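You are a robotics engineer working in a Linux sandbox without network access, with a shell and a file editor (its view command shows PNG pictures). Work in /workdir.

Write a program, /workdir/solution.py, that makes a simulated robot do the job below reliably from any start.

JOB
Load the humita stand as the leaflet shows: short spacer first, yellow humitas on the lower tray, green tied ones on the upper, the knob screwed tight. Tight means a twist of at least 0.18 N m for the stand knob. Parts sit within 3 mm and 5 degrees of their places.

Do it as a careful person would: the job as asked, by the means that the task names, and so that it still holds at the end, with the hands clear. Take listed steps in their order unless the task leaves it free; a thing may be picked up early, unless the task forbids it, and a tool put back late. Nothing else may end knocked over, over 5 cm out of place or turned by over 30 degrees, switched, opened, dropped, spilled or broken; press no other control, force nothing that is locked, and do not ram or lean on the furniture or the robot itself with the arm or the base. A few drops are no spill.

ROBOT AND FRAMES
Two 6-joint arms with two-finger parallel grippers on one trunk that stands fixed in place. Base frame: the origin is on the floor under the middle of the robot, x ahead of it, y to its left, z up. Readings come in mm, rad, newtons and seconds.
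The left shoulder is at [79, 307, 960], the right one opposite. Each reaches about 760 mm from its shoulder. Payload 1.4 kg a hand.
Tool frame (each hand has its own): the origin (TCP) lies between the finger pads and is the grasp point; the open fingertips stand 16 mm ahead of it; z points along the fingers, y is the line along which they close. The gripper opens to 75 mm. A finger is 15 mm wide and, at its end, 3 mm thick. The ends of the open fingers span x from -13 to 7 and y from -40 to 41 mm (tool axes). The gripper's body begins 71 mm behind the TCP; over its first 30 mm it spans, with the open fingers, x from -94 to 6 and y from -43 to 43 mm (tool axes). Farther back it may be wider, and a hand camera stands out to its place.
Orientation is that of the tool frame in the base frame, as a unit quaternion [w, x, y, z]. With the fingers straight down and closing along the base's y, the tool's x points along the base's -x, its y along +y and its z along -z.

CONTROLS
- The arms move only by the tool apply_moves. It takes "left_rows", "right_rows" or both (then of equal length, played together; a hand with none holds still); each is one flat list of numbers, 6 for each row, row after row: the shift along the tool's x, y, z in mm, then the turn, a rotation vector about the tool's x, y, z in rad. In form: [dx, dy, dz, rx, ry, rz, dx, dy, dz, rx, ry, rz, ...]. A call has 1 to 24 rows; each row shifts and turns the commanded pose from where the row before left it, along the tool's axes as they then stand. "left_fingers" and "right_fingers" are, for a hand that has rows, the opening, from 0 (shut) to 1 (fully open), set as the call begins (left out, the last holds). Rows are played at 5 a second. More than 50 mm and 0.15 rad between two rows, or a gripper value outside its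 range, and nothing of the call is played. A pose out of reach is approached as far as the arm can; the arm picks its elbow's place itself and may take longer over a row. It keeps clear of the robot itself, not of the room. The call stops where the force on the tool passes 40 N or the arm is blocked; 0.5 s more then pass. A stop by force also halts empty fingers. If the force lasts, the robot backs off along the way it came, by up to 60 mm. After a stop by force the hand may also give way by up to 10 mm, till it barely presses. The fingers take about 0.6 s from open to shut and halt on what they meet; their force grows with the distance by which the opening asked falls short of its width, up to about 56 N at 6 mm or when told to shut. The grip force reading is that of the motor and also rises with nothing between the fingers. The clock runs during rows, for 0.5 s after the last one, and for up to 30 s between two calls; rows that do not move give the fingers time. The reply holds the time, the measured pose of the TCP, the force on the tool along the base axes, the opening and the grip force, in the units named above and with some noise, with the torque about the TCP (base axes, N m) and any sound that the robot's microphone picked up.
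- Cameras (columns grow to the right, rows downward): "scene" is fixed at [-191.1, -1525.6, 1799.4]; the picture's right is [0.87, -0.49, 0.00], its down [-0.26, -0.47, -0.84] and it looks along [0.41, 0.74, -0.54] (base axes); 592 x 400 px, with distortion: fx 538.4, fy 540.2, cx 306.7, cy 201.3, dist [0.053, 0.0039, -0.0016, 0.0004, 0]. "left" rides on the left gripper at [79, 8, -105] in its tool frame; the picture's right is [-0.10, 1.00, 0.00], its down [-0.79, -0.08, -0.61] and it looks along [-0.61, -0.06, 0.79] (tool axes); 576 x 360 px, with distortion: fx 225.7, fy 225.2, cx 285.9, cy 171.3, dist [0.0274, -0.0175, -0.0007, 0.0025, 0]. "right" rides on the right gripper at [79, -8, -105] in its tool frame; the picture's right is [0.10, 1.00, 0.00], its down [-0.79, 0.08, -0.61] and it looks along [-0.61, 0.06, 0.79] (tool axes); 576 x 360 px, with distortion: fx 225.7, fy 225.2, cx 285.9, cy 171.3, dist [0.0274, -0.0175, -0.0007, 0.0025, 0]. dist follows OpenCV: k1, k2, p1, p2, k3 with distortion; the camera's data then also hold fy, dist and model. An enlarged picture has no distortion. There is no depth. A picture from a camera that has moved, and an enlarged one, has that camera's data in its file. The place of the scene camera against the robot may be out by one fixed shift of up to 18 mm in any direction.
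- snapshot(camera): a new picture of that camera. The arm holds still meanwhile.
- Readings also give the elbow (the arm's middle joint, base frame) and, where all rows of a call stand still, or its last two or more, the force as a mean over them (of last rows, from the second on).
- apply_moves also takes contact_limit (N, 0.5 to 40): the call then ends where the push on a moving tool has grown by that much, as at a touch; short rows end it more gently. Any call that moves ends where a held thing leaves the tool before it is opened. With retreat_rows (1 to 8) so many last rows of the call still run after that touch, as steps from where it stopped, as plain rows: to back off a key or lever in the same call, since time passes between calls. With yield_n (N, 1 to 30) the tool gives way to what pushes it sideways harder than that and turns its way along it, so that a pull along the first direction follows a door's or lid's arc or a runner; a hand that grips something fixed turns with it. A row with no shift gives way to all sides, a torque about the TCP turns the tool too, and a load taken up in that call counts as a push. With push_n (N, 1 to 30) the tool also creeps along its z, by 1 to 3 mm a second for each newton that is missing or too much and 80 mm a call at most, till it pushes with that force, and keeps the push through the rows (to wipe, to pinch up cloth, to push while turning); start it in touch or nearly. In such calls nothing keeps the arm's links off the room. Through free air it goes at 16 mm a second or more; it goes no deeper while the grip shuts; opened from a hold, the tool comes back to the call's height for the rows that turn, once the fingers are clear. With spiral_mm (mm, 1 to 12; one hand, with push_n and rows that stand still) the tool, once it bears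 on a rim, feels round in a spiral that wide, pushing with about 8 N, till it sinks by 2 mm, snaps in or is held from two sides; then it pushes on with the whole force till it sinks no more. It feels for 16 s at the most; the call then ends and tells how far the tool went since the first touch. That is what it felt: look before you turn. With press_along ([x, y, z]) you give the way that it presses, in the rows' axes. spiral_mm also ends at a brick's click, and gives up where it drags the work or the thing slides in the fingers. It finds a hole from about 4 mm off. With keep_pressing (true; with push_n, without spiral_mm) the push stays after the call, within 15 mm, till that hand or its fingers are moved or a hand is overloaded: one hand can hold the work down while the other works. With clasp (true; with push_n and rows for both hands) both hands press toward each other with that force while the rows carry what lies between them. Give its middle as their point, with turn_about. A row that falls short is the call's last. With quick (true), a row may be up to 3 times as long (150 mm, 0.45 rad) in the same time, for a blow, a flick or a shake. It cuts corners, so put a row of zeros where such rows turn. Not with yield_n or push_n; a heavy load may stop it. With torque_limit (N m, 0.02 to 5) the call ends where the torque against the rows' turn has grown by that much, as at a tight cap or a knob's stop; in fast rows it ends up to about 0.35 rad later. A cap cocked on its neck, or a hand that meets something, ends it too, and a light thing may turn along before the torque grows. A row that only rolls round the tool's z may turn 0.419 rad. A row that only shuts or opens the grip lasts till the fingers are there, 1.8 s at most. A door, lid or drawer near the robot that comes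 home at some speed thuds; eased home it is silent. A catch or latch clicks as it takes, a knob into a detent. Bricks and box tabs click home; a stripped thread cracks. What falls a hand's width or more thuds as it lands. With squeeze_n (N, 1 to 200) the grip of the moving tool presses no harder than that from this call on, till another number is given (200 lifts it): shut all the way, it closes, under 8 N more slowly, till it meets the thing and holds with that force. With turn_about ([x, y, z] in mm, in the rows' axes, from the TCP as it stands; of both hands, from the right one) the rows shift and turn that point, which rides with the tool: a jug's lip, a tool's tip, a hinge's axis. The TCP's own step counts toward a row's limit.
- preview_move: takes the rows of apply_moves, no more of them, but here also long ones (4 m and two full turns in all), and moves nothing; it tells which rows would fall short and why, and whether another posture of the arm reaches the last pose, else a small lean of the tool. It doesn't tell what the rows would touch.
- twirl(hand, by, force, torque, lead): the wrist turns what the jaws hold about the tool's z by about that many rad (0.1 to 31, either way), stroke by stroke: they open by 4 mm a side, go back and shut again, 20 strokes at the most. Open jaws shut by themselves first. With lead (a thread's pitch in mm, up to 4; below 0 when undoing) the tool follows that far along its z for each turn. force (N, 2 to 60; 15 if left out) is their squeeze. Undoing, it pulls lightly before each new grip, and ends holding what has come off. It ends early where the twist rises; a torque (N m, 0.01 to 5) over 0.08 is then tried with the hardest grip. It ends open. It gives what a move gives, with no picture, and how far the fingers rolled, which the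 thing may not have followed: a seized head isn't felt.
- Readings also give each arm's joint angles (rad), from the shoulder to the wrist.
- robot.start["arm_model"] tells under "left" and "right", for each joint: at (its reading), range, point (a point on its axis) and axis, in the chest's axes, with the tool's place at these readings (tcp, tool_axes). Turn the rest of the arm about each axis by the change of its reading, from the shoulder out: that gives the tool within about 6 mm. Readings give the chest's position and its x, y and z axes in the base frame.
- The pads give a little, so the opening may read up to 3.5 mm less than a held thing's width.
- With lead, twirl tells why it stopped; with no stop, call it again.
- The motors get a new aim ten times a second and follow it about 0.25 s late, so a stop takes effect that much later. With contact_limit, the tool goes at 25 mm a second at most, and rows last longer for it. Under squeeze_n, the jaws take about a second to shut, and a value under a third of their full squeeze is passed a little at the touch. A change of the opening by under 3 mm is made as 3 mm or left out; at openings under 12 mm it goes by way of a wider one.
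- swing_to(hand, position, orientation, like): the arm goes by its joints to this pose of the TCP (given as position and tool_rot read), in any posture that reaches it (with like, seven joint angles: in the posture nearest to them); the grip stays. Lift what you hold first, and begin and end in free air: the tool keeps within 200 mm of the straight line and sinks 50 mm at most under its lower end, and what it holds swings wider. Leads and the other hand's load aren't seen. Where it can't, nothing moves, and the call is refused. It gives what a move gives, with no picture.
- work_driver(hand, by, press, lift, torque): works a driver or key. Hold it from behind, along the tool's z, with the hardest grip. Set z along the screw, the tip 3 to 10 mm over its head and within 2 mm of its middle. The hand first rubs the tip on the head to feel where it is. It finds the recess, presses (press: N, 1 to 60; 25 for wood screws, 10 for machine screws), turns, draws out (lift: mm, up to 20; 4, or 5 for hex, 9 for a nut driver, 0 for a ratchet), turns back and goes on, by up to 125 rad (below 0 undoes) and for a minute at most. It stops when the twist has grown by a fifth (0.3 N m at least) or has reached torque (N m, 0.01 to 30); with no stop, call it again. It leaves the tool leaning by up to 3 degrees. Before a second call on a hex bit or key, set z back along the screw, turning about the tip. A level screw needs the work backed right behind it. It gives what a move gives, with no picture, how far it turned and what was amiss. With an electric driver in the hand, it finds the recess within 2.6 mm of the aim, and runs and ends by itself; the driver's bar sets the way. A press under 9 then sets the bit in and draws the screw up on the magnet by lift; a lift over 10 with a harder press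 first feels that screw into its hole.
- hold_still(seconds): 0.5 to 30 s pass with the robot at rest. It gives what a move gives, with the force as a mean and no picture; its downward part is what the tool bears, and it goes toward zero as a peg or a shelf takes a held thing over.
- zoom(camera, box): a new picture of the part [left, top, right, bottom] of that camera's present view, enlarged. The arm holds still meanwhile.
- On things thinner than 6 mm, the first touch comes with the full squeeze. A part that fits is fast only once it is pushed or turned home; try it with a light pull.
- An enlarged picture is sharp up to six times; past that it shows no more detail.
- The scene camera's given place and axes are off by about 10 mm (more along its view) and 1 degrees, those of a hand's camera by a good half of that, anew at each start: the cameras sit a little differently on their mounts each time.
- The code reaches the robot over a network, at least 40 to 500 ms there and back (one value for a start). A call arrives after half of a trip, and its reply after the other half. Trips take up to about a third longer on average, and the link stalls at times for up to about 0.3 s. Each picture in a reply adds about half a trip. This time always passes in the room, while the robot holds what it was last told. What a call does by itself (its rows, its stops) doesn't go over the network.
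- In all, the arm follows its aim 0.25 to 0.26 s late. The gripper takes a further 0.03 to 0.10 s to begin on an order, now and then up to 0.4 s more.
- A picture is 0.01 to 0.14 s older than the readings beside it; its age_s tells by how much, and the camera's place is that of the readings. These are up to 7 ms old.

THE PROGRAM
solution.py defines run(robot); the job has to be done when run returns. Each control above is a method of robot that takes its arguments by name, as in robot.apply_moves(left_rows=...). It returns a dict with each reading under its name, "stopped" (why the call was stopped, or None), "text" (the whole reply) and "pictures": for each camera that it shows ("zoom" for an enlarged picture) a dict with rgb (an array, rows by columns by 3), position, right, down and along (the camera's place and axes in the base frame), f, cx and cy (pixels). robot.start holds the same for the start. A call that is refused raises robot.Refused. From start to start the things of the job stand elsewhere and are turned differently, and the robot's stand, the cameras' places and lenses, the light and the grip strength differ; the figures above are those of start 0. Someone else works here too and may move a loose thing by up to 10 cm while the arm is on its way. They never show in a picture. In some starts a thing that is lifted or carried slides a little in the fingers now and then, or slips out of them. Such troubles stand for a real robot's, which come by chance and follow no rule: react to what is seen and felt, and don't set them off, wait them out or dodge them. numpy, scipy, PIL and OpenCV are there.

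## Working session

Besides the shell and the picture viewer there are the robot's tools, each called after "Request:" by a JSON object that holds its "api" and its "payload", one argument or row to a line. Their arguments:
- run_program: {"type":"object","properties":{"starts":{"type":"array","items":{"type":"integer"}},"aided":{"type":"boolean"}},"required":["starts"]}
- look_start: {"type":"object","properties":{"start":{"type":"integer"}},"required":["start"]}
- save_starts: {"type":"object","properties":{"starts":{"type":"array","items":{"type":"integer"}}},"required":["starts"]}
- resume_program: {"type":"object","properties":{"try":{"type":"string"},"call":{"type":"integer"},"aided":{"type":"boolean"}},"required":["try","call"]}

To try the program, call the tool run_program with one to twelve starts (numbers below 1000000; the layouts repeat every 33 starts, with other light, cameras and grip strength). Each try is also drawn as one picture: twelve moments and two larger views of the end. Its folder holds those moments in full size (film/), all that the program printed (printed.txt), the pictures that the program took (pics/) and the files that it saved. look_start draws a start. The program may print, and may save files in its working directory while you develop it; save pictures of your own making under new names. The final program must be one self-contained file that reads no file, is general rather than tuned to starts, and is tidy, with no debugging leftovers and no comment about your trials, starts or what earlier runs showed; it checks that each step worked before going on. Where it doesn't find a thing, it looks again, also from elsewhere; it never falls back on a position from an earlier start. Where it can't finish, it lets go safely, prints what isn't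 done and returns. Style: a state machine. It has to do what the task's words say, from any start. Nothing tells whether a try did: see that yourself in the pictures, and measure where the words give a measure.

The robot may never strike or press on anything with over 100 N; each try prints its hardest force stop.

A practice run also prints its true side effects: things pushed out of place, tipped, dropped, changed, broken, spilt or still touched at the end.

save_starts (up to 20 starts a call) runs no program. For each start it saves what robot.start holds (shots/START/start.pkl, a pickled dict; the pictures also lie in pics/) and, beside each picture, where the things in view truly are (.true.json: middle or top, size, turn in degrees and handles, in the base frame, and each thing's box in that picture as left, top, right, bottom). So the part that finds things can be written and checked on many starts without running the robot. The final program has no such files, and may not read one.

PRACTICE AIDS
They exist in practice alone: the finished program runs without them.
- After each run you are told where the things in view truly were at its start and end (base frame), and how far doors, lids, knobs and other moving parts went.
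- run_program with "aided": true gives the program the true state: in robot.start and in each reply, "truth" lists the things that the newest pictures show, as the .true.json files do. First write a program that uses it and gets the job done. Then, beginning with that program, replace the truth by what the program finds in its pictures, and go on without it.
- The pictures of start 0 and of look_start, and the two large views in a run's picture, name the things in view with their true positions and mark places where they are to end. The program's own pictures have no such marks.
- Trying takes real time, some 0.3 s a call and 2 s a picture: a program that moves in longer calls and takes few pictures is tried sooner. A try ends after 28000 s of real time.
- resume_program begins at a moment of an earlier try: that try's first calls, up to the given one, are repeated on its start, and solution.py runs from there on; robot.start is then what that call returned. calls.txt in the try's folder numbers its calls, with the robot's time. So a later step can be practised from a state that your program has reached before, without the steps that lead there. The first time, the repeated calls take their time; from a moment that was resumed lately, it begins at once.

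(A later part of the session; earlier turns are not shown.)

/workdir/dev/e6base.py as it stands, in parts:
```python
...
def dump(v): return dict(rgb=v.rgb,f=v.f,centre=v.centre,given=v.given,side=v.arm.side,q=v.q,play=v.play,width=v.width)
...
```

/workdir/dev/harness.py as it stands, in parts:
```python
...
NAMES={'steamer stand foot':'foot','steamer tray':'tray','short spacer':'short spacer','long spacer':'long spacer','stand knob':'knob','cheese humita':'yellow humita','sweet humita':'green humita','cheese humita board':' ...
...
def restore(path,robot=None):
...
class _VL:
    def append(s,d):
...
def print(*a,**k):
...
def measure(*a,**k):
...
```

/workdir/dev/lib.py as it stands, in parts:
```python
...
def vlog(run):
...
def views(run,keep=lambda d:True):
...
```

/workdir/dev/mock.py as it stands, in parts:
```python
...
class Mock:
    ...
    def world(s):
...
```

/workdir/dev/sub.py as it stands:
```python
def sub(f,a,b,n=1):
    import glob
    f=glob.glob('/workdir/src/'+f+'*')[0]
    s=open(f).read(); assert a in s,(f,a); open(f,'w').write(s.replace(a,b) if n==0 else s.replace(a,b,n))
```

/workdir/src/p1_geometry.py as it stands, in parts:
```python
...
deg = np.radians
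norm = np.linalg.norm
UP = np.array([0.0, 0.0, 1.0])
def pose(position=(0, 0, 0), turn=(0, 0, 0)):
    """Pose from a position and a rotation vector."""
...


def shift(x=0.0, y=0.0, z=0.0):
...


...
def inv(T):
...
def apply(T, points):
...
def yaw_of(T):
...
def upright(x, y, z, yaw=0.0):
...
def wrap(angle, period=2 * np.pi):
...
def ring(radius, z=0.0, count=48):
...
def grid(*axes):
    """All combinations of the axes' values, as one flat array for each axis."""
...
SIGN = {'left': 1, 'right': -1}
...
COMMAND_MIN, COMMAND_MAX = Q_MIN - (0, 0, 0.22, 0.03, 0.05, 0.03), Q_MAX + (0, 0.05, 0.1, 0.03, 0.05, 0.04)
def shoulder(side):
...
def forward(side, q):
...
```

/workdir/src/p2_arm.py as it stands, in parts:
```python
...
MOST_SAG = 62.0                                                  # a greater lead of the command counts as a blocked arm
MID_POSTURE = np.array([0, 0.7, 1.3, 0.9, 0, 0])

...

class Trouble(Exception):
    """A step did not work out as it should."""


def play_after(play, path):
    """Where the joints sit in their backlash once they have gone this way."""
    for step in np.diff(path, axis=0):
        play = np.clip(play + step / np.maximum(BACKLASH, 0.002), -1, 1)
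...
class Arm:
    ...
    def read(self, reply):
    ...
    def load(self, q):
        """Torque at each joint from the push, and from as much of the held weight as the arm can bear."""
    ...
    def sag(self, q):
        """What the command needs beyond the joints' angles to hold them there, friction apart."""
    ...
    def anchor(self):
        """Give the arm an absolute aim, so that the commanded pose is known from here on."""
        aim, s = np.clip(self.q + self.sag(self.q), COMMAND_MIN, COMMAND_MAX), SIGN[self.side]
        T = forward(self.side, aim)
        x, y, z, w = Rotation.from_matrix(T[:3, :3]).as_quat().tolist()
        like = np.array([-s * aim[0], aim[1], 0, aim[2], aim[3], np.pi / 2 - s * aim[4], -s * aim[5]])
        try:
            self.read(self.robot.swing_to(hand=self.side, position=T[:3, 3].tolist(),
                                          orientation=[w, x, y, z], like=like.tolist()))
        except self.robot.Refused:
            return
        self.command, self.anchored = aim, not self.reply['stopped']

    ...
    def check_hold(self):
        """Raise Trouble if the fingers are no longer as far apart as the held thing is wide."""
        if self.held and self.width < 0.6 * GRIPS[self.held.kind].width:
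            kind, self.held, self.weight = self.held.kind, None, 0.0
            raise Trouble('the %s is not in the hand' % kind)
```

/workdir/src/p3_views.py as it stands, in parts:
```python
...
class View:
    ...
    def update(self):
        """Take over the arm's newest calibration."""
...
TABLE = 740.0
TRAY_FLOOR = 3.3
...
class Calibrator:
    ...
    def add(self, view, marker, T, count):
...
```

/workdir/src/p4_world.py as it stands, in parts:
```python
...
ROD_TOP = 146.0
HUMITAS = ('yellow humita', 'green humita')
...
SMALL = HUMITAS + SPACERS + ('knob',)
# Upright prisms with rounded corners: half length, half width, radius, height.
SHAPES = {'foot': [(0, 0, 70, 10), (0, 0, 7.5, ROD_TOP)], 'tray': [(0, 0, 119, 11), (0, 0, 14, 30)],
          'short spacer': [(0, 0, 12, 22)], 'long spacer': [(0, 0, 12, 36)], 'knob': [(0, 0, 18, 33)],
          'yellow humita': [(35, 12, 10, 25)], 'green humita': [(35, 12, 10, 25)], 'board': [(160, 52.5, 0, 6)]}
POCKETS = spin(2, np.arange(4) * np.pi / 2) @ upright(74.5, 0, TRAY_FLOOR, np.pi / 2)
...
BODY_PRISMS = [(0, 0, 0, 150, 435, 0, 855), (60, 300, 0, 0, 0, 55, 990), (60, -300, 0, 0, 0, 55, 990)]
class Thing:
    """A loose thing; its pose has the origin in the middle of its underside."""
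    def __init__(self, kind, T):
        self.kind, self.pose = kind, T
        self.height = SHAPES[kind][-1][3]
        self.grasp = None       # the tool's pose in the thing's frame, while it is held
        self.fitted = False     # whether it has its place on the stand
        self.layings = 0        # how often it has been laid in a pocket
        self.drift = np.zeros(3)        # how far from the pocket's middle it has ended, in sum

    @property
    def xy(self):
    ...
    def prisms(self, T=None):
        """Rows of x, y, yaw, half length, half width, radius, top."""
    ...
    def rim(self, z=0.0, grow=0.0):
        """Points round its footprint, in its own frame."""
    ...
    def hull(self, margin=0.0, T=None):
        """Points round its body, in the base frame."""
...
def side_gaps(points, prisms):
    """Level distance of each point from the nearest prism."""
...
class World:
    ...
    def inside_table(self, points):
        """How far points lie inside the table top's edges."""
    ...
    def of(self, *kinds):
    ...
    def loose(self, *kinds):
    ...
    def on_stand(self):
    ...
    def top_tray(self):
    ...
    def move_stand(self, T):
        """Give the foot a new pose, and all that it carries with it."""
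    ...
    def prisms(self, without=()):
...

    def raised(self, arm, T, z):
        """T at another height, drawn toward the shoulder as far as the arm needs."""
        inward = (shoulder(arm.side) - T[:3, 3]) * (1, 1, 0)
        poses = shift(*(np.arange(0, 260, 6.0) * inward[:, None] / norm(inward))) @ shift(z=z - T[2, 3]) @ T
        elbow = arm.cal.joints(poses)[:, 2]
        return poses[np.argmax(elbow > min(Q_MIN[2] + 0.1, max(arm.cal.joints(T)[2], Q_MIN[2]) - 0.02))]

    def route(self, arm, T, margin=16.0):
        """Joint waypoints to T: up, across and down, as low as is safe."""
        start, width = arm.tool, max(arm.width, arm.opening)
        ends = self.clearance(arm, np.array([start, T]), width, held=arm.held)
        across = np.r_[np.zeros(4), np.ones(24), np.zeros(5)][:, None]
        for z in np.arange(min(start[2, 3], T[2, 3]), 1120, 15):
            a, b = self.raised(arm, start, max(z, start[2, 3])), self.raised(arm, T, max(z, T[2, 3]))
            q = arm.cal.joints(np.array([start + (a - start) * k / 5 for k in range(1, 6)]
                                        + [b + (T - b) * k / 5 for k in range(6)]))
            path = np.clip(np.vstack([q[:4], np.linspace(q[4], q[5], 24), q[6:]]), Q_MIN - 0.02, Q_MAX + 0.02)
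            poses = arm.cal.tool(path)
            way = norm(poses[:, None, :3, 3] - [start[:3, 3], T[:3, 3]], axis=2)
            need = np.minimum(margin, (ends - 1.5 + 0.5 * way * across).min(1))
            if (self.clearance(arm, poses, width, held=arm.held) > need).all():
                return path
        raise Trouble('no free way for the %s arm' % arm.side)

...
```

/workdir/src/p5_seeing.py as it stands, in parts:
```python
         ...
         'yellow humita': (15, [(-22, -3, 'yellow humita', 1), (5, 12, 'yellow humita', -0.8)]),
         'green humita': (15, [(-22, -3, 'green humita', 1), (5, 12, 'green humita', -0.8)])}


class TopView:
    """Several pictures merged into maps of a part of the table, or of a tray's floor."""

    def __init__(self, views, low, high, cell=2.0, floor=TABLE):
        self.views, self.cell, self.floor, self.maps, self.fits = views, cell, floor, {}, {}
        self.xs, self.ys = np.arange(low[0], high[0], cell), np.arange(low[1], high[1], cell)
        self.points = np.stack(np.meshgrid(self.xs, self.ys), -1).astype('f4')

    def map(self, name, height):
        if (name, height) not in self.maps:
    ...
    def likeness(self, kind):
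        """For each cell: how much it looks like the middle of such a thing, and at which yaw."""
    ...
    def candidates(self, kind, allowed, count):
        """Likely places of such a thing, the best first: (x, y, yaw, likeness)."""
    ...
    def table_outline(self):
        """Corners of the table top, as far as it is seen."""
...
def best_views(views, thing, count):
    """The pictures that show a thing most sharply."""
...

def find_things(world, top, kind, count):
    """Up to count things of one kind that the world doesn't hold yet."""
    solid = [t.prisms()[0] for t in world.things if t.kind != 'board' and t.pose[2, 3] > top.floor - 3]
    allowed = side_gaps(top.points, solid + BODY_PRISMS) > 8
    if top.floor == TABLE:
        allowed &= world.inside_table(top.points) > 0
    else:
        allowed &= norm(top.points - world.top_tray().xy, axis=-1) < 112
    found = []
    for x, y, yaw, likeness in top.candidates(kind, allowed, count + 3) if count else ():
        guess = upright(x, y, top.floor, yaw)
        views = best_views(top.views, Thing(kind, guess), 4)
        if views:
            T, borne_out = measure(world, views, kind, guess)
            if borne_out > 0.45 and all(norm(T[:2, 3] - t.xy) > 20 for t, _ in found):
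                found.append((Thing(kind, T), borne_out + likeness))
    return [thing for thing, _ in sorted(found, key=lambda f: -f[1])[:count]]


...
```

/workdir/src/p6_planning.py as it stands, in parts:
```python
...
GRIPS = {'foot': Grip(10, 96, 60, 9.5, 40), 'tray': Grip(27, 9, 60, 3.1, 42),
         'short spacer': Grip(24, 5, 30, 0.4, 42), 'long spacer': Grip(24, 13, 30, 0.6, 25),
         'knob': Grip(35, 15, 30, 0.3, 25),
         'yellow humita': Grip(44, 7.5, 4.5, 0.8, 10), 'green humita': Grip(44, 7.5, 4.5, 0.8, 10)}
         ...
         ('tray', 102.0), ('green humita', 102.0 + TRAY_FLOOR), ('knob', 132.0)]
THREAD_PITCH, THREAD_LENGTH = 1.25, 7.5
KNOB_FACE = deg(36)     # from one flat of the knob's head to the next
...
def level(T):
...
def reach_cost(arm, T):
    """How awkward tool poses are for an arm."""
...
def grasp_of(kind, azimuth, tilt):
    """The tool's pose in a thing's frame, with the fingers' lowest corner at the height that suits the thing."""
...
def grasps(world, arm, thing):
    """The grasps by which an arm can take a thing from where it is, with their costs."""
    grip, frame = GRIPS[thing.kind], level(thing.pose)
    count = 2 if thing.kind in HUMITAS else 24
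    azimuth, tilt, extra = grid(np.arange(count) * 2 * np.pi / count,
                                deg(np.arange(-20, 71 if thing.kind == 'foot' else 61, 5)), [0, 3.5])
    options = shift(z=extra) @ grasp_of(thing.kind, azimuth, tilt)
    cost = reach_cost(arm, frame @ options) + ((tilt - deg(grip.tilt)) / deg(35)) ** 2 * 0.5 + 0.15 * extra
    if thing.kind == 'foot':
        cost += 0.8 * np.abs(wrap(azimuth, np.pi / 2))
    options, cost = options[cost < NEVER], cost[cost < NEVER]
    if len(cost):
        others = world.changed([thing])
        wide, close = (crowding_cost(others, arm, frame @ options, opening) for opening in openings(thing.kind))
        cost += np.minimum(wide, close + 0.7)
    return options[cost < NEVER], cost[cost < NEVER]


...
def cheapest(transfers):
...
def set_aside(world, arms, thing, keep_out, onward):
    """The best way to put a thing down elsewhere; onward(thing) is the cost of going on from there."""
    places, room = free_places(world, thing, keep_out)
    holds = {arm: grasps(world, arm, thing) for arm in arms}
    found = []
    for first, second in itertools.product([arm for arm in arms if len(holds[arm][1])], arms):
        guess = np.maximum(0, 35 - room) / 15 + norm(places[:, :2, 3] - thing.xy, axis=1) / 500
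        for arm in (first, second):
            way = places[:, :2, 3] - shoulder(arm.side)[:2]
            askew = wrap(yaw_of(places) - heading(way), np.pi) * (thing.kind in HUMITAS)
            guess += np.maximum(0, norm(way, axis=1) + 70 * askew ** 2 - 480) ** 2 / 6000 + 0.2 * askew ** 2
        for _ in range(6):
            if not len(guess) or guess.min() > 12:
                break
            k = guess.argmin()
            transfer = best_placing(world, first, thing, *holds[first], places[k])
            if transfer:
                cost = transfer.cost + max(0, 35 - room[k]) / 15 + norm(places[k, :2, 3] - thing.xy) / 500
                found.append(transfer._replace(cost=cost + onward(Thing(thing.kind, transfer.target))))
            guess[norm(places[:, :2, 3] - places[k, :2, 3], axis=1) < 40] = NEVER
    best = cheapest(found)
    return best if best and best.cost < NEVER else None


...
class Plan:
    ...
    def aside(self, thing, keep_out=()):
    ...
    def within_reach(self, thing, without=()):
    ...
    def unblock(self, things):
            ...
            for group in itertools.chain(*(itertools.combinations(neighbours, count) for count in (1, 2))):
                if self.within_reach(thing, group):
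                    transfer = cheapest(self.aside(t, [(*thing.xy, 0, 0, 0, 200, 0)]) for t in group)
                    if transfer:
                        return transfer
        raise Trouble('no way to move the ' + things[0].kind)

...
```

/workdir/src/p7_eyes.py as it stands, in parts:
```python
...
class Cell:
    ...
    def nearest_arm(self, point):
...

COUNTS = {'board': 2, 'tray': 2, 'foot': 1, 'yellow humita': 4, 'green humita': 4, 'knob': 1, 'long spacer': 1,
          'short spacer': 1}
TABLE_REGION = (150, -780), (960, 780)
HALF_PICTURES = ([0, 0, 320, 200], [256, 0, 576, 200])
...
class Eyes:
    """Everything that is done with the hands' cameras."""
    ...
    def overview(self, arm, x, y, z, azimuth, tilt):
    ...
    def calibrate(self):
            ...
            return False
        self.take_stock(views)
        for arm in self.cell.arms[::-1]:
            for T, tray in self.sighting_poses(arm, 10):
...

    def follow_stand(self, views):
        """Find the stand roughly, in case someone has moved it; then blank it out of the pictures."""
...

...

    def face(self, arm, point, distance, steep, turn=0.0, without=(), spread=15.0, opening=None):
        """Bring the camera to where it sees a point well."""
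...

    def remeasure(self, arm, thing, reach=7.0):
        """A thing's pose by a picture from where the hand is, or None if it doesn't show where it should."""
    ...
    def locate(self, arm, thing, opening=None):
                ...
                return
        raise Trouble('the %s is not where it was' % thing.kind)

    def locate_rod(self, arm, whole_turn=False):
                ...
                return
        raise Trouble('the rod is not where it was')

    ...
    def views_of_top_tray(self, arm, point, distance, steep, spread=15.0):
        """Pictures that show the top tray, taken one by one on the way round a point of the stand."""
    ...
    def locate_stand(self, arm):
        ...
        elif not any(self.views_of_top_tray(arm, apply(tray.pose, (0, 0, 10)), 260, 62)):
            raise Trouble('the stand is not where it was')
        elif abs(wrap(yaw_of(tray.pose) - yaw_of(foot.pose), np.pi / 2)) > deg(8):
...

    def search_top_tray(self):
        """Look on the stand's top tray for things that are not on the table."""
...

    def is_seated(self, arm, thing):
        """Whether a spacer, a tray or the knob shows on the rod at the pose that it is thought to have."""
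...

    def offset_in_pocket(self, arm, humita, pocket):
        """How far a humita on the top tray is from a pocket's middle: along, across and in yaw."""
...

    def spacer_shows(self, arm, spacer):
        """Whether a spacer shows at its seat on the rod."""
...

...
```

```bash
cd /workdir; for d in runs/02[3-8]*; do [ -f $d/log.txt ] && echo $d $(grep '#### end' $d/log.txt | cut -c10-) $(grep '#### call' $d/log.txt | tail -1 | grep -o 'cpu [0-9]*'); done | tail -32; grep '####' runs/028_start17/log.txt | cut -c6- | paste -sd'|' | cut -c1-1500; cat dev/a31.py
```

```text
runs/023_start22 call 520 t=962
runs/024_start22 call 596 t=1149
runs/025_start22 call 567 t=1176
runs/026_start1 call 799 t=1656 real 5812 done True troubles 0
runs/026_start12 call 202 t=325 real 675 done False troubles 1
runs/026_start22 call 257 t=483 real 1070 done False troubles 1
runs/026_start3 call 417 t=780 real 1847 done False troubles 1
runs/027_start0
runs/027_start11 call 176 t=346 real 1127 done False troubles 16
runs/027_start14 call 373 t=865 real 1834 done False troubles 16
runs/027_start15 call 471 t=854 real 1704 done False troubles 16
runs/027_start16 call 178 t=366 real 1145 done False troubles 16
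runs/027_start17 call 176 t=315 real 932 done False troubles 16
runs/027_start18 call 178 t=330 real 1081 done False troubles 16
runs/027_start2
runs/027_start5 call 176 t=388 real 1215 done False troubles 16
runs/027_start6 call 176 t=442 real 1245 done False troubles 16
runs/027_start8 call 175 t=308 real 1073 done False troubles 16
runs/027_start9
runs/028_start0 call 1348 t=1887 real 4418 done False troubles 15 cpu 147
runs/028_start11 call 1144 t=1699 real 3778 done False troubles 15 cpu 188
runs/028_start14 call 1379 t=2322 real 5229 done False troubles 6 cpu 194
runs/028_start15 call 633 t=1078 real 2516 done False troubles 16 cpu 82
runs/028_start16 call 1108 t=1747 real 4071 done False troubles 15 cpu 114
runs/028_start17 call 661 t=1203 real 3883 done True troubles 0 cpu 61
runs/028_start18 call 1507 t=2280 real 5138 done False troubles 15 cpu 147
runs/028_start2 call 859 t=1587 real 4697 done True troubles 2 cpu 85
runs/028_start5 call 1147 t=2241 real 5216 done False troubles 11 cpu 132
runs/028_start6 call 931 t=1898 real 4004 done False troubles 15 cpu 133
runs/028_start8 call 1049 t=1748 real 5192 done True troubles 4 cpu 117
runs/028_start9 call 1305 t=2101 real 5092 done False troubles 15 cpu 230
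call 0 t=0 real 0 cpu 0 calibrate|call 78 t=127 real 264 cpu 13 survey|call 104 t=156 real 428 cpu 40 choose|call 121 t=214 real 540 cpu 41 choose|call 140 t=245 real 616 cpu 43 choose|call 169 t=294 real 744 cpu 44 choose|call 200 t=345 real 874 cpu 46 choose|call 226 t=384 real 971 cpu 47 choose|call 253 t=417 real 1054 cpu 48 choose|call 272 t=448 real 1122 cpu 49 choose|call 298 t=486 real 1207 cpu 50 choose|call 318 t=521 real 1279 cpu 50 choose|call 344 t=569 real 1377 cpu 52 choose|call 369 t=614 real 1485 cpu 54 choose|call 395 t=655 real 1603 cpu 54 choose|call 419 t=686 real 1707 cpu 55 choose|call 445 t=723 real 1808 cpu 56 choose|call 468 t=757 real 1897 cpu 57 choose|call 497 t=801 real 2019 cpu 57 choose|call 529 t=850 real 2206 cpu 59 choose|call 529 t=850 real 2206 cpu 59 tighten|call 648 t=1189 real 3855 cpu 61 review|call 660 t=1199 real 3877 cpu 61 finish|end call 661 t=1203 real 3883 done True troubles 0
exec(open('/workdir/dev/a30.py').read().split('rows=[]')[0])
rows=[]
for run in sorted(glob.glob('/workdir/runs/028*')+glob.glob('/workdir/runs/027*')+glob.glob('/workdir/runs/026*')):
    try: V={d['n']:d for d in vlog(run.split('/')[-1])}
    except Exception: continue
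    cur=None
    for line in open(run+'/log.txt'):
        if line.startswith('=='):
            cur=dict(head=line.strip(),inh=[],tray=[]); m=re.search(r'from \[(.*?)\] to \[(.*?)\] yaw (-?\d+)',line); cur['from']=nums(m[1]); cur['to']=nums(m[2]); cur['yaw']=float(m[3]); cur['tilt']=float(re.search(r'tilt (-?\d+)',line)[1]); cur['side']='L' if ' left ' in line else 'R'
        elif cur is None: continue
        elif line.startswith('  inhand'): cur['inh'].append(nums(line))
        elif line.startswith('  release'): cur['rel']=nums(line)
        elif line.startswith('  tray'): cur['tray'].append((('NONE' in line),nums(line)))
        elif line.startswith('  meas'): cur['n']=int(line.split()[1])
        elif line.startswith('  POCKET') and 'rel' in cur and 'done' not in cur:
            cur['done']=1; p=np.array(nums(line)); d=V[cur['n']]
            if cur['from'][2]>760 or cur['rel'][2]>7: continue
            tray=max((t for t in d['things'] if t[0]=='tray' and t[2]),key=lambda t:t[1][2,3])[1]
            t=tru(d['truth'],np.array(cur['to'][:2])-tray[:2,3],tray[2,3]) if d['truth'] else None
            if t is None or t[3]>2: continue
            a=heading(np.array(cur['to'][:2])-tray[:2,3]); flip=np.cos(deg(cur['yaw'])-a-np.pi/2)<0
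            if flip: t[:2]*=-1
            g=V[int(cur['inh'][-1][0])]['held'][1]; s=1 if g[1,1]>0 else -1
            out=np.cos(deg(cur['yaw'])+np.pi/2-a)*s  # +1 if outward is the tool's left
            rel=np.array(cur['rel'][:2])*s; tt=t[:2]*s; pp=p[:2]*s
            inh=np.sum([i[1:4] for i in cur['inh'] if len(i)>8],0)*(s,s,1) if any(len(i)>8 for i in cur['inh']) else np.zeros(3)
            rows.append(np.r_[cur['tilt'],cur['side']=='L',out,tt-rel,pp-rel,pp-tt,inh,cur['tray'][0][0],t[5],cur['rel'][2]])
R=np.array(rows); np.save('/tmp/R.npy',R)
for name,m in (('all',R[:,0]>-99),('tilt<=15',R[:,0]<=15),('20-35',(R[:,0]>15)&(R[:,0]<=35)),('>=40',R[:,0]>35),('left',R[:,1]==1),('right',R[:,1]==0),('out left',R[:,2]>0),('out right',R[:,2]<0),('notray',R[:,12]==1)):
    print(name,m.sum(),'true-rel',R[m,3:5].mean(0),R[m,3:5].std(0),'meas-rel',R[m,5:7].mean(0),R[m,5:7].std(0),'meas-true',R[m,7:9].mean(0),R[m,7:9].std(0),'inh',R[m,9:12].mean(0),R[m,9:12].std(0))
print(np.corrcoef(R[:,[3,4,9,10,11,14]].T))
```

```bash
cd /workdir; cat dev/ck.py; cat > dev/a40.py <<'EOF'
# merits of real things and of phantoms in the surveys
exec(open('/workdir/dev/ck.py').read())
import sys
rows=[]
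for run in sys.argv[1:]:
    cks=sorted(glob.glob('/workdir/runs/%s/ck_*.pkl'%run)); W0=restore(cks[3])['job'].world
    L=[d for d in vlog(run) if d['who'][:2]==['overview','survey']]
    groups=[[]]
    for d in L:
        if groups[-1] and d['n']-groups[-1][-1]['n']>9: groups.append([])
        groups[-1].append(d)
    for g in groups[:5]:
        g=g[:16]; ns={d['n'] for d in g}
        if len(g)<16: continue
        V=views(run,lambda d:d['n'] in ns); w=V[0].world; w.corners,w.back=W0.corners,W0.back
        truth={}
        for v in V:
            for t in v.truth or []:
                if t['name'] in NAMES: truth[NAMES[t['name']],tuple(np.round(np.array(t['centre'])/6))]=t
        begun=w.begun
        w.things=[t for t in w.things if t.fitted or t.kind in('board','foot') or t.kind=='tray' and not begun]
        e=Eyes.__new__(Eyes); e.world=w
        if begun: e.follow_stand(V)
        top=TopView(V,*TABLE_REGION)
        for kind in ('tray',)*int(begun)+SMALL:
            solid=[t.prisms()[0] for t in w.things if t.kind!='board' and t.pose[2,3]>top.floor-3]
            allowed=(side_gaps(top.points,solid+BODY_PRISMS)>8)&(w.inside_table(top.points)>0)
            TT=[t for (k,_),t in truth.items() if k==kind and t['centre'][2]<775]
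            got=set(); acc=[]
            for x,y,yaw,lik in top.candidates(kind,allowed,7 if kind in HUMITAS else 4):
                guess=upright(x,y,TABLE,yaw); vs=best_views(V,Thing(kind,guess),4)
                if not vs: continue
                T,bo=measure(w,vs,kind,guess)
                d=[norm(T[:2,3]-t['centre'][:2]) for t in TT]; k=int(np.argmin(d)) if d else -1
                real=bool(d) and d[k]<24 and k not in got
                if real: got.add(k)
                th=Thing(kind,T); ov=min([side_gaps(apply(T,th.rim()),[a.prisms()[0]]).min() for a in acc]+[99])
                if real: acc.append(th)
                sc,_=top.likeness(kind); i,j=np.abs(top.ys-T[1,3]).argmin(),np.abs(top.xs-T[0,3]).argmin()
                rows.append((run,g[0]['n'],kind,real,lik,bo,ov,T[0,3],T[1,3],sc[i,j]))
            w.things+=acc
            for k,t in enumerate(TT):
                if k not in got and norm(np.array(t['centre'][:2])-w.of('foot')[0].xy)>25: print('missed',run,g[0]['n'],kind,t['centre'],t.get('tilt'))
pickle.dump(rows,open('/tmp/merit_%s.pkl'%sys.argv[1],'wb'))
EOF
(OMP_NUM_THREADS=1 python dev/a40.py 028_start0 028_start11 028_start14 028_start15 028_start16 028_start17 &
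OMP_NUM_THREADS=1 python dev/a40.py 028_start18 028_start2 028_start5 028_start6 028_start8 028_start9; wait) 2>&1 | tail -30
```

```text
# load checkpoints offline
import glob,pickle,sys
exec(open('/workdir/solution.py').read().split('def run(robot):\n    drive')[0] if False else open('/workdir/solution.py').read())
import builtins; print=builtins.print
Traceback (most recent call last):
  File "/workdir/dev/a40.py", line 7, in <module>
    L=[d for d in vlog(run) if d['who'][:2]==['overview','survey']]
                  ^^^^
NameError: name 'vlog' is not defined
Traceback (most recent call last):
  File "/workdir/dev/a40.py", line 7, in <module>
    L=[d for d in vlog(run) if d['who'][:2]==['overview','survey']]
                  ^^^^
NameError: name 'vlog' is not defined
```

```bash
cd /workdir; python - <<'EOF'
s=open('dev/a40.py').read()
s=s.replace("exec(open('/workdir/dev/ck.py').read())","exec(open('/workdir/dev/ck.py').read()); exec(open('/workdir/dev/lib.py').read().split('\\n',2)[2])")
open('dev/a40.py','w').write(s)
EOF
(OMP_NUM_THREADS=1 python dev/a40.py 028_start0 028_start11 028_start14 028_start15 028_start16 028_start17 &
OMP_NUM_THREADS=1 python dev/a40.py 028_start18 028_start2 028_start5 028_start6 028_start8 028_start9; wait) 2>&1 | tail -30
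cat > dev/a41.py <<'EOF'
import pickle,glob,numpy as np
np.set_printoptions(precision=2,suppress=True,linewidth=170)
R=[r for f in glob.glob('/tmp/merit_*.pkl') for r in pickle.load(open(f,'rb'))]
for kind in sorted({r[2] for r in R}):
    a=np.array([r[4:] for r in R if r[2]==kind and r[3]]); b=np.array([r[4:] for r in R if r[2]==kind and not r[3]]).reshape(-1,6)
    print(kind,len(a),'real lik',np.percentile(a[:,0],[0,5,50]),'bo',np.percentile(a[:,1],[0,5,50]),'ov',a[:,2].min().round(1),'lik at fit',np.percentile(a[:,5],[0,5,50]))
    b=b[b[:,1]>.4]; free=b[b[:,2]>-4]
    print('   phantoms',len(b),'not overlapping',len(free),[tuple(np.round(x[[0,1,5]],2).tolist()) for x in free[np.argsort(-free[:,0]-free[:,1])][:6]])
EOF
python dev/a41.py
```

```text
missed 028_start6 512 yellow humita [687.0, -138.0, 752.0] 0
missed 028_start6 629 yellow humita [687.0, -138.0, 752.0] 0
green humita 171 real lik [0.8  0.91 0.96] bo [0.87 0.98 1.  ] ov 20.4 lik at fit [0.79 0.88 0.95]
   phantoms 91 not overlapping 1 [(0.32, 1.0, 0.87)]
knob 52 real lik [0.74 0.83 0.9 ] bo [0.62 0.65 0.8 ] ov 99.0 lik at fit [0.68 0.79 0.89]
   phantoms 11 not overlapping 7 [(0.23, 0.83, 0.81), (0.34, 0.69, 0.41), (0.23, 0.79, 0.93), (0.31, 0.68, 0.83), (0.3, 0.54, 0.63), (0.3, 0.48, 0.62)]
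long spacer 34 real lik [1.04 1.05 1.16] bo [0.99 0.99 1.  ] ov 99.0 lik at fit [0.98 1.01 1.16]
   phantoms 81 not overlapping 81 [(0.35, 0.81, 0.26), (0.34, 0.81, 0.21), (0.33, 0.81, 0.33), (0.33, 0.81, 0.32), (0.33, 0.79, 0.31), (0.34, 0.78, 0.32)]
short spacer 19 real lik [0.46 1.   1.16] bo [1. 1. 1.] ov 99.0 lik at fit [0.17 0.92 1.14]
   phantoms 115 not overlapping 115 [(0.64, 0.73, 0.64), (0.65, 0.72, 0.65), (0.64, 0.73, 0.64), (0.63, 0.72, 0.62), (0.62, 0.72, 0.62), (0.67, 0.64, 0.67)]
tray 22 real lik [0.94 0.94 0.97] bo [1. 1. 1.] ov 99.0 lik at fit [0.9  0.91 0.96]
   phantoms 24 not overlapping 24 [(0.5, 0.62, 0.49), (0.5, 0.62, 0.49), (0.5, 0.62, 0.49), (0.5, 0.62, 0.49), (0.51, 0.59, 0.49), (0.51, 0.58, 0.49)]
yellow humita 108 real lik [0.83 0.92 0.97] bo [0.93 0.98 1.  ] ov 17.3 lik at fit [0.8  0.92 0.96]
   phantoms 47 not overlapping 0 []
```

```bash
cd /workdir; cp -r src dev/src_028; cat > /tmp/e1.py <<'EOF'
exec(open('/workdir/dev/sub.py').read())
# ---- arm
sub('p2','''class Trouble(Exception):
    """A step did not work out as it should."""
''','''class Trouble(Exception):
    """A step did not work out as it should."""


class Unseen(Trouble):
    """A thing does not show where it should."""
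''')
sub('p2','''        aim, s = np.clip(self.q + self.sag(self.q), COMMAND_MIN, COMMAND_MAX), SIGN[self.side]
        T = forward(self.side, aim)
''','''        aim = np.clip(self.command if self.anchored else self.q + self.sag(self.q), COMMAND_MIN, COMMAND_MAX)
        T, s = forward(self.side, aim), SIGN[self.side]
''')
sub('p2','''            kind, self.held, self.weight = self.held.kind, None, 0.0
            raise Trouble('the %s is not in the hand' % kind)
''','''            raise Trouble('the %s is not in the hand' % self.part_with().kind)

    def part_with(self):
        """Count the hand as empty. Returns what it held."""
        thing, self.held, self.weight, self.push = self.held, None, 0.0, np.zeros(3)
        thing.grasp = None
        return thing
''')
# ---- world
sub('p4','''        self.drift = np.zeros(3)        # how far from the pocket's middle it has ended, in sum
''','')
sub('p4','''    def raised(self, arm, T, z):
        """T at another height, drawn toward the shoulder as far as the arm needs."""
        inward = (shoulder(arm.side) - T[:3, 3]) * (1, 1, 0)
        poses = shift(*(np.arange(0, 260, 6.0) * inward[:, None] / norm(inward))) @ shift(z=z - T[2, 3]) @ T
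''','''    def raised(self, arm, T, z, slope=0.45):
        """T at another height, drawn toward the shoulder as far as the arm needs; a stretched arm lifts loads aslant."""
        inward = (shoulder(arm.side) - T[:3, 3]) * (1, 1, 0)
        least = max(0, min(slope * (z - T[2, 3]), norm(inward) - 550)) * (arm.weight > HEAVY)
        poses = shift(*((least + np.arange(0, 260, 6.0)) * inward[:, None] / norm(inward))) @ shift(z=z - T[2, 3]) @ T
''')
sub('p4','''        for z in np.arange(min(start[2, 3], T[2, 3]), 1120, 15):
            a, b = self.raised(arm, start, max(z, start[2, 3])), self.raised(arm, T, max(z, T[2, 3]))
''','''        for slope, z in itertools.product((0.45, 0), np.arange(min(start[2, 3], T[2, 3]), 1120, 15)):
            a, b = self.raised(arm, start, max(z, start[2, 3]), slope), self.raised(arm, T, max(z, T[2, 3]), 0)
''')
sub('p2','''MID_POSTURE =''','''HEAVY = 2.0                                                      # from this weight on, a load bends the arm much
MID_POSTURE =''')
# ---- seeing
sub('p5','''def find_things(world, top, kind, count):
    """Up to count things of one kind that the world doesn't hold yet."""
''','''def find_things(world, top, kind, lenience=0.0):
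    """Things of one kind that the world doesn't hold yet, as many as may be left."""
    count, least = COUNTS[kind] - len(world.of(kind)), LEAST_MERIT.get(kind, 1.42) - lenience
''')
sub('p5','''    found = []
    for x, y, yaw, likeness in top.candidates(kind, allowed, count + 3) if count else ():
        guess = upright(x, y, top.floor, yaw)
        views = best_views(top.views, Thing(kind, guess), 4)
        if views:
            T, borne_out = measure(world, views, kind, guess)
            if borne_out > 0.45 and all(norm(T[:2, 3] - t.xy) > 20 for t, _ in found):
                found.append((Thing(kind, T), borne_out + likeness))
    return [thing for thing, _ in sorted(found, key=lambda f: -f[1])[:count]]
''','''    likely, found = [], []
    for x, y, yaw, likeness in top.candidates(kind, allowed, count + 3) if count else ():
        guess = upright(x, y, top.floor, yaw)
        views = best_views(top.views, Thing(kind, guess), 4)
        if views and likeness + 1 > least:
            T, borne_out = measure(world, views, kind, guess)
            likely.append((likeness + borne_out, Thing(kind, T)))
    for merit, thing in sorted(likely, key=lambda entry: -entry[0]):
        taken = [t.prisms()[0] for t in found] + (solid if kind in SMALL else [])
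        if merit > least and side_gaps(apply(thing.pose, thing.rim(grow=-6) * [[[1]], [[0.5]]]), taken).min() > 0:
            found.append(thing)
    return found[:count]
''')
sub('p5','''class TopView:
''','''# What the likeness from above and the borne-out share of the outline come to at least, where it differs from most.
LEAST_MERIT = {'board': 0.7, 'foot': 1.0, 'knob': 1.2}


class TopView:
''')
sub('p5','''(5, 12, 'green humita', -0.8)])}


# What''','''(5, 12, 'green humita', -0.8)])}
# What''')
sub('p7','''COUNTS = {'board': 2, 'tray': 2, 'foot': 1, 'yellow humita': 4, 'green humita': 4, 'knob': 1, 'long spacer': 1,
          'short spacer': 1}
''','')
sub('p4','''# Upright prisms''','''COUNTS = {'board': 2, 'tray': 2, 'foot': 1, 'yellow humita': 4, 'green humita': 4, 'knob': 1, 'long spacer': 1,
          'short spacer': 1}
# Upright prisms''')
EOF
python /tmp/e1.py; grep -n "find_things" -r src dev/harness.py dev/mock*.py
```

```text
src/p7_eyes.py:171:            world.things += find_things(world, top, kind, count - len(world.of(kind)))
src/p7_eyes.py:272:            world.things += find_things(world, top, kind, COUNTS[kind] - len(world.of(kind)))
src/p5_seeing.py:224:def find_things(world, top, kind, lenience=0.0):
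```

```bash
cd /workdir; cat > /tmp/e2.py <<'EOF'
exec(open('/workdir/dev/sub.py').read())
sub('p5','''    for merit, thing in sorted(likely, key=lambda entry: -entry[0]):
        taken = [t.prisms()[0] for t in found] + (solid if kind in SMALL else [])
        if merit > least and side_gaps(apply(thing.pose, thing.rim(grow=-6) * [[[1]], [[0.5]]]), taken).min() > 0:
            found.append(thing)
''','''    beside = [t for t in world.of(*SMALL) if abs(t.pose[2, 3] - top.floor) < 12]
    for merit, thing in sorted(likely, key=lambda entry: -entry[0]):
        inner = apply(thing.pose, np.vstack([thing.rim(grow=-6), thing.rim() / 2]))
        if merit > least and side_gaps(inner, [t.prisms()[0] for t in beside + found]).min() > 0:
            found.append(thing)
''')
# ---- eyes
sub('p7','''        self.take_stock(views)
        for arm in self.cell.arms[::-1]:''','''        self.take_stock(views, 0.6)
        for arm in self.cell.arms[::-1]:''')
a=open('/workdir/src/p7_eyes.py').read()
i,j=a.index('    def follow_stand('),a.index('    def face(')
a=a[:i]+'''    def overviews(self, places):
        """Pictures of the whole table, from both hands."""
        arms = sorted(self.cell.arms, key=lambda arm: arm is not self.cell.active)
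        return [view for arm in arms for place in places for view in self.overview(arm, *place)]

    def refresh(self, views, screens=()):
        """Bring pictures up to the newest calibration, with some clouds blanked out of them."""
        for view in views:
            view.screens, view.layers = list(screens), {}
            view.update()

    def follow_stand(self, views):
        """Find the stand roughly, in case someone has moved it."""
        self.refresh(views)
        world, (foot,) = self.world, self.world.of('foot')
        widest = world.top_tray() or foot
        top = TopView(views, widest.xy - 280, widest.xy + 280, floor=widest.pose[2, 3])
        for x, y, _, likeness in top.candidates(widest.kind, norm(top.points - widest.xy, axis=-1) < 130, 1):
            if likeness > 0.4 and norm((x, y) - widest.xy) > 10:
                world.move_stand(shift(*(x, y) - widest.xy) @ foot.pose)

    def take_stock(self, views, lenience):
        """Find, in pictures of the whole table, all things that lie on it."""
        world, begun = self.world, self.world.begun
        world.things = [t for t in world.things if begun and (t.kind in ('board', 'foot') or not t.on_table)]
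        stand = [apply(t.pose, ring(8, ROD_TOP)) if t.kind == 'foot' else t.hull(4) for t in world.on_stand()]
        self.refresh(views, [np.vstack(stand)] if world.top_tray() else [])
        top = TopView(views, *TABLE_REGION)
        if not begun:
            world.corners = top.table_outline()
        for kind in COUNTS:
            world.things += find_things(world, top, kind, lenience)
        if not begun:
            world.back = max([t.xy[0] + SHAPES[t.kind][0][2] for t in world.things] + [520])

    def missing(self):
        return [kind for kind, count in COUNTS.items() if len(self.world.of(kind)) < count]

'''+a[j:]
i,j=a.index('    def search_top_tray('),a.index('    def is_seated(')
a=a[:i]+'''    def search_top_tray(self, lenience):
        """Find all loose things that lie on the stand's top tray."""
        world, tray = self.world, self.world.top_tray()
        middle = apply(tray.pose, TRAY_FLOOR * UP)
        views = list(self.views_of_top_tray(self.cell.nearest_arm(middle), middle, 260, 65))
        top = TopView(views, tray.xy - 150, tray.xy + 150, floor=tray.pose[2, 3] + TRAY_FLOOR)
        on_table = world.loose(*SMALL)
        world.things = [t for t in world.things if t not in on_table]
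        for kind in HUMITAS + ('knob',) if views else ():
            world.things += find_things(world, top, kind, lenience + 0.15)
        world.things += [t for t in on_table if t.on_table]

'''+a[j:]
i,j=a.index('    def offset_in_pocket('),a.index('    def spacer_shows(')
a=a[:i]+'''    def misplacement(self, arm, humita):
        """How far a humita on the top tray is from the nearest pocket's middle, as a share of what is allowed."""
        tray, offsets = self.world.top_tray(), []
        for _ in self.views_of_top_tray(arm, apply(humita.pose, (0, 0, 12)), 220, 62, 52):
            T = self.remeasure(arm, humita, 5.0)
            if T is not None:
                humita.pose = T
                offset = min(inv(tray.pose @ POCKETS) @ T, key=lambda X: norm(X[:2, 3]))
                offsets.append(np.r_[offset[:2, 3] / 3.0, wrap(yaw_of(offset), np.pi) / deg(5)])
                along, across, turn = np.mean(offsets, 0)
                share = max(np.hypot(along, across), abs(turn))
                if len(offsets) > 1 or not 0.65 < share < 1.2:
                    break
        if not offsets:
            raise Unseen('the %s does not show on the tray' % humita.kind)
        return share

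'''+a[j:]
for s in ("Trouble('the %s is not where it was'","Trouble('the rod is not where it was'","Trouble('the stand is not where it was'"):
    assert s in a; a=a.replace(s,s.replace('Trouble','Unseen'))
open('/workdir/src/p7_eyes.py','w').write(a)

# ---- planning
sub('p6','''    grip, frame = GRIPS[thing.kind], level(thing.pose)
    count = 2 if thing.kind in HUMITAS else 24
    azimuth, tilt, extra = grid(np.arange(count) * 2 * np.pi / count,
                                deg(np.arange(-20, 71 if thing.kind == 'foot' else 61, 5)), [0, 3.5])
    options = shift(z=extra) @ grasp_of(thing.kind, azimuth, tilt)
    cost = reach_cost(arm, frame @ options) + ((tilt - deg(grip.tilt)) / deg(35)) ** 2 * 0.5 + 0.15 * extra
''','''    if thing.grasp is not None:
        return thing.grasp[None][:arm.held is thing], np.zeros(1)[:arm.held is thing]
    grip, frame = GRIPS[thing.kind], level(thing.pose)
    count = 2 if thing.kind in HUMITAS else 24
    azimuth, tilt, extra = grid(np.arange(count) * 2 * np.pi / count,
                                deg(np.arange(-20, 71 if thing.kind == 'foot' else 61, 5)),
                                [0, 3.5] if thing.on_table else [max(0, OVER_FENCES - grip.corner)])
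    options = shift(z=extra) @ grasp_of(thing.kind, azimuth, tilt)
    cost = reach_cost(arm, frame @ options) + ((tilt - deg(grip.tilt)) / deg(35)) ** 2 * 0.5 + 0.15 * extra
''')
sub('p6','''THREAD_PITCH, THREAD_LENGTH''','''OVER_FENCES = 13.0      # height of the fingers' lowest corner for a thing on a tray
THREAD_PITCH, THREAD_LENGTH''')
sub('p6','''                if self.within_reach(thing, group):
                    transfer = cheapest(self.aside(t, [(*thing.xy, 0, 0, 0, 200, 0)]) for t in group)
                    if transfer:
                        return transfer
''','''                if self.within_reach(thing, group):
                    transfer = cheapest(self.aside(t, [(*thing.xy, 0, 0, 0, 270, 0)]) for t in group)
                    if transfer:
                        return transfer
''')
EOF
python /tmp/e2.py; grep -n "aside knob" runs/028_start14/log.txt | head -5; grep -n "^==\|things" runs/028_start14/log.txt | sed -n 12,24p | cut -c1-260
```

```text
186:== aside knob left tilt 25 cost 0.2 from [372.6 -14.8 739.8] to [ 335. -105.  746.] yaw -15
194:== aside knob right tilt 25 cost 0.0 from [ 334.2 -105.3  745.8] to [ 335. -105.  746.] yaw -15
203:== aside knob right tilt 25 cost 0.0 from [ 334.9 -103.1  745.9] to [ 335. -105.  746.] yaw -15
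212:== aside knob right tilt 25 cost 0.0 from [ 334.4 -101.6  745.9] to [ 335. -105.  746.] yaw -15
222:== aside knob right tilt 25 cost 0.0 from [ 331.  -104.5  745.9] to [ 335. -105.  746.] yaw -15
120:  things bo(349,269) bo(352,-235) tr*(514,-72) fo*(514,-72) ye*(585,-92) sh*(514,-72) tr(569,-329) ye(480,145) gr(296,-411) gr(340,-108) gr(330,-285) gr(352,-197) kn(372,-15) lo(316,60) missing ['yellow humita'] spot [513.8 -72. ]
130:  things bo(349,269) bo(352,-235) tr*(515,-72) fo*(515,-72) ye*(586,-92) sh*(515,-72) tr(569,-329) ye(480,145) gr(295,-412) gr(340,-108) gr(330,-286) gr(352,-197) kn(372,-15) lo(316,60) missing ['yellow humita'] spot [514.7 -72.2]
140:  things bo(349,269) bo(352,-235) tr*(514,-72) fo*(514,-72) ye*(586,-92) sh*(514,-72) tr(569,-329) ye(479,145) ye(481,119) ye(476,178) gr(340,-108) gr(295,-412) gr(330,-286) gr(352,-197) kn(373,-15) lo(316,60) missing [] spot [514.2 -71.9]
144:== yellow humita left tilt 25 cost 0.5 from [481.4 119.2 739.9] to [532.5   0.5 779.4] yaw 166
160:== yellow humita left tilt 30 cost 0.7 from [538.6   2.6 777.5] to [534.4   0.6 779.5] yaw 164
173:  things bo(349,269) bo(352,-235) tr*(514,-72) fo*(514,-72) ye*(585,-94) sh*(514,-72) tr(568,-329) ye(509,82) ye(489,91) ye(479,70) gr(340,-107) gr(295,-411) gr(330,-286) gr(352,-197) kn(373,-15) lo(316,60) missing [] spot [514.1 -71.1]
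177:== aside green humita right tilt 10 cost 0.7 from [ 339.8 -107.4  746. ] to [ 395. -435.  740.] yaw -15
186:== aside knob left tilt 25 cost 0.2 from [372.6 -14.8 739.8] to [ 335. -105.  746.] yaw -15
194:== aside knob right tilt 25 cost 0.0 from [ 334.2 -105.3  745.8] to [ 335. -105.  746.] yaw -15
203:== aside knob right tilt 25 cost 0.0 from [ 334.9 -103.1  745.9] to [ 335. -105.  746.] yaw -15
212:== aside knob right tilt 25 cost 0.0 from [ 334.4 -101.6  745.9] to [ 335. -105.  746.] yaw -15
222:== aside knob right tilt 25 cost 0.0 from [ 331.  -104.5  745.9] to [ 335. -105.  746.] yaw -15
232:== aside knob right tilt 25 cost 0.0 from [ 334.1 -101.5  745.9] to [ 335. -105.  746.] yaw -15
```

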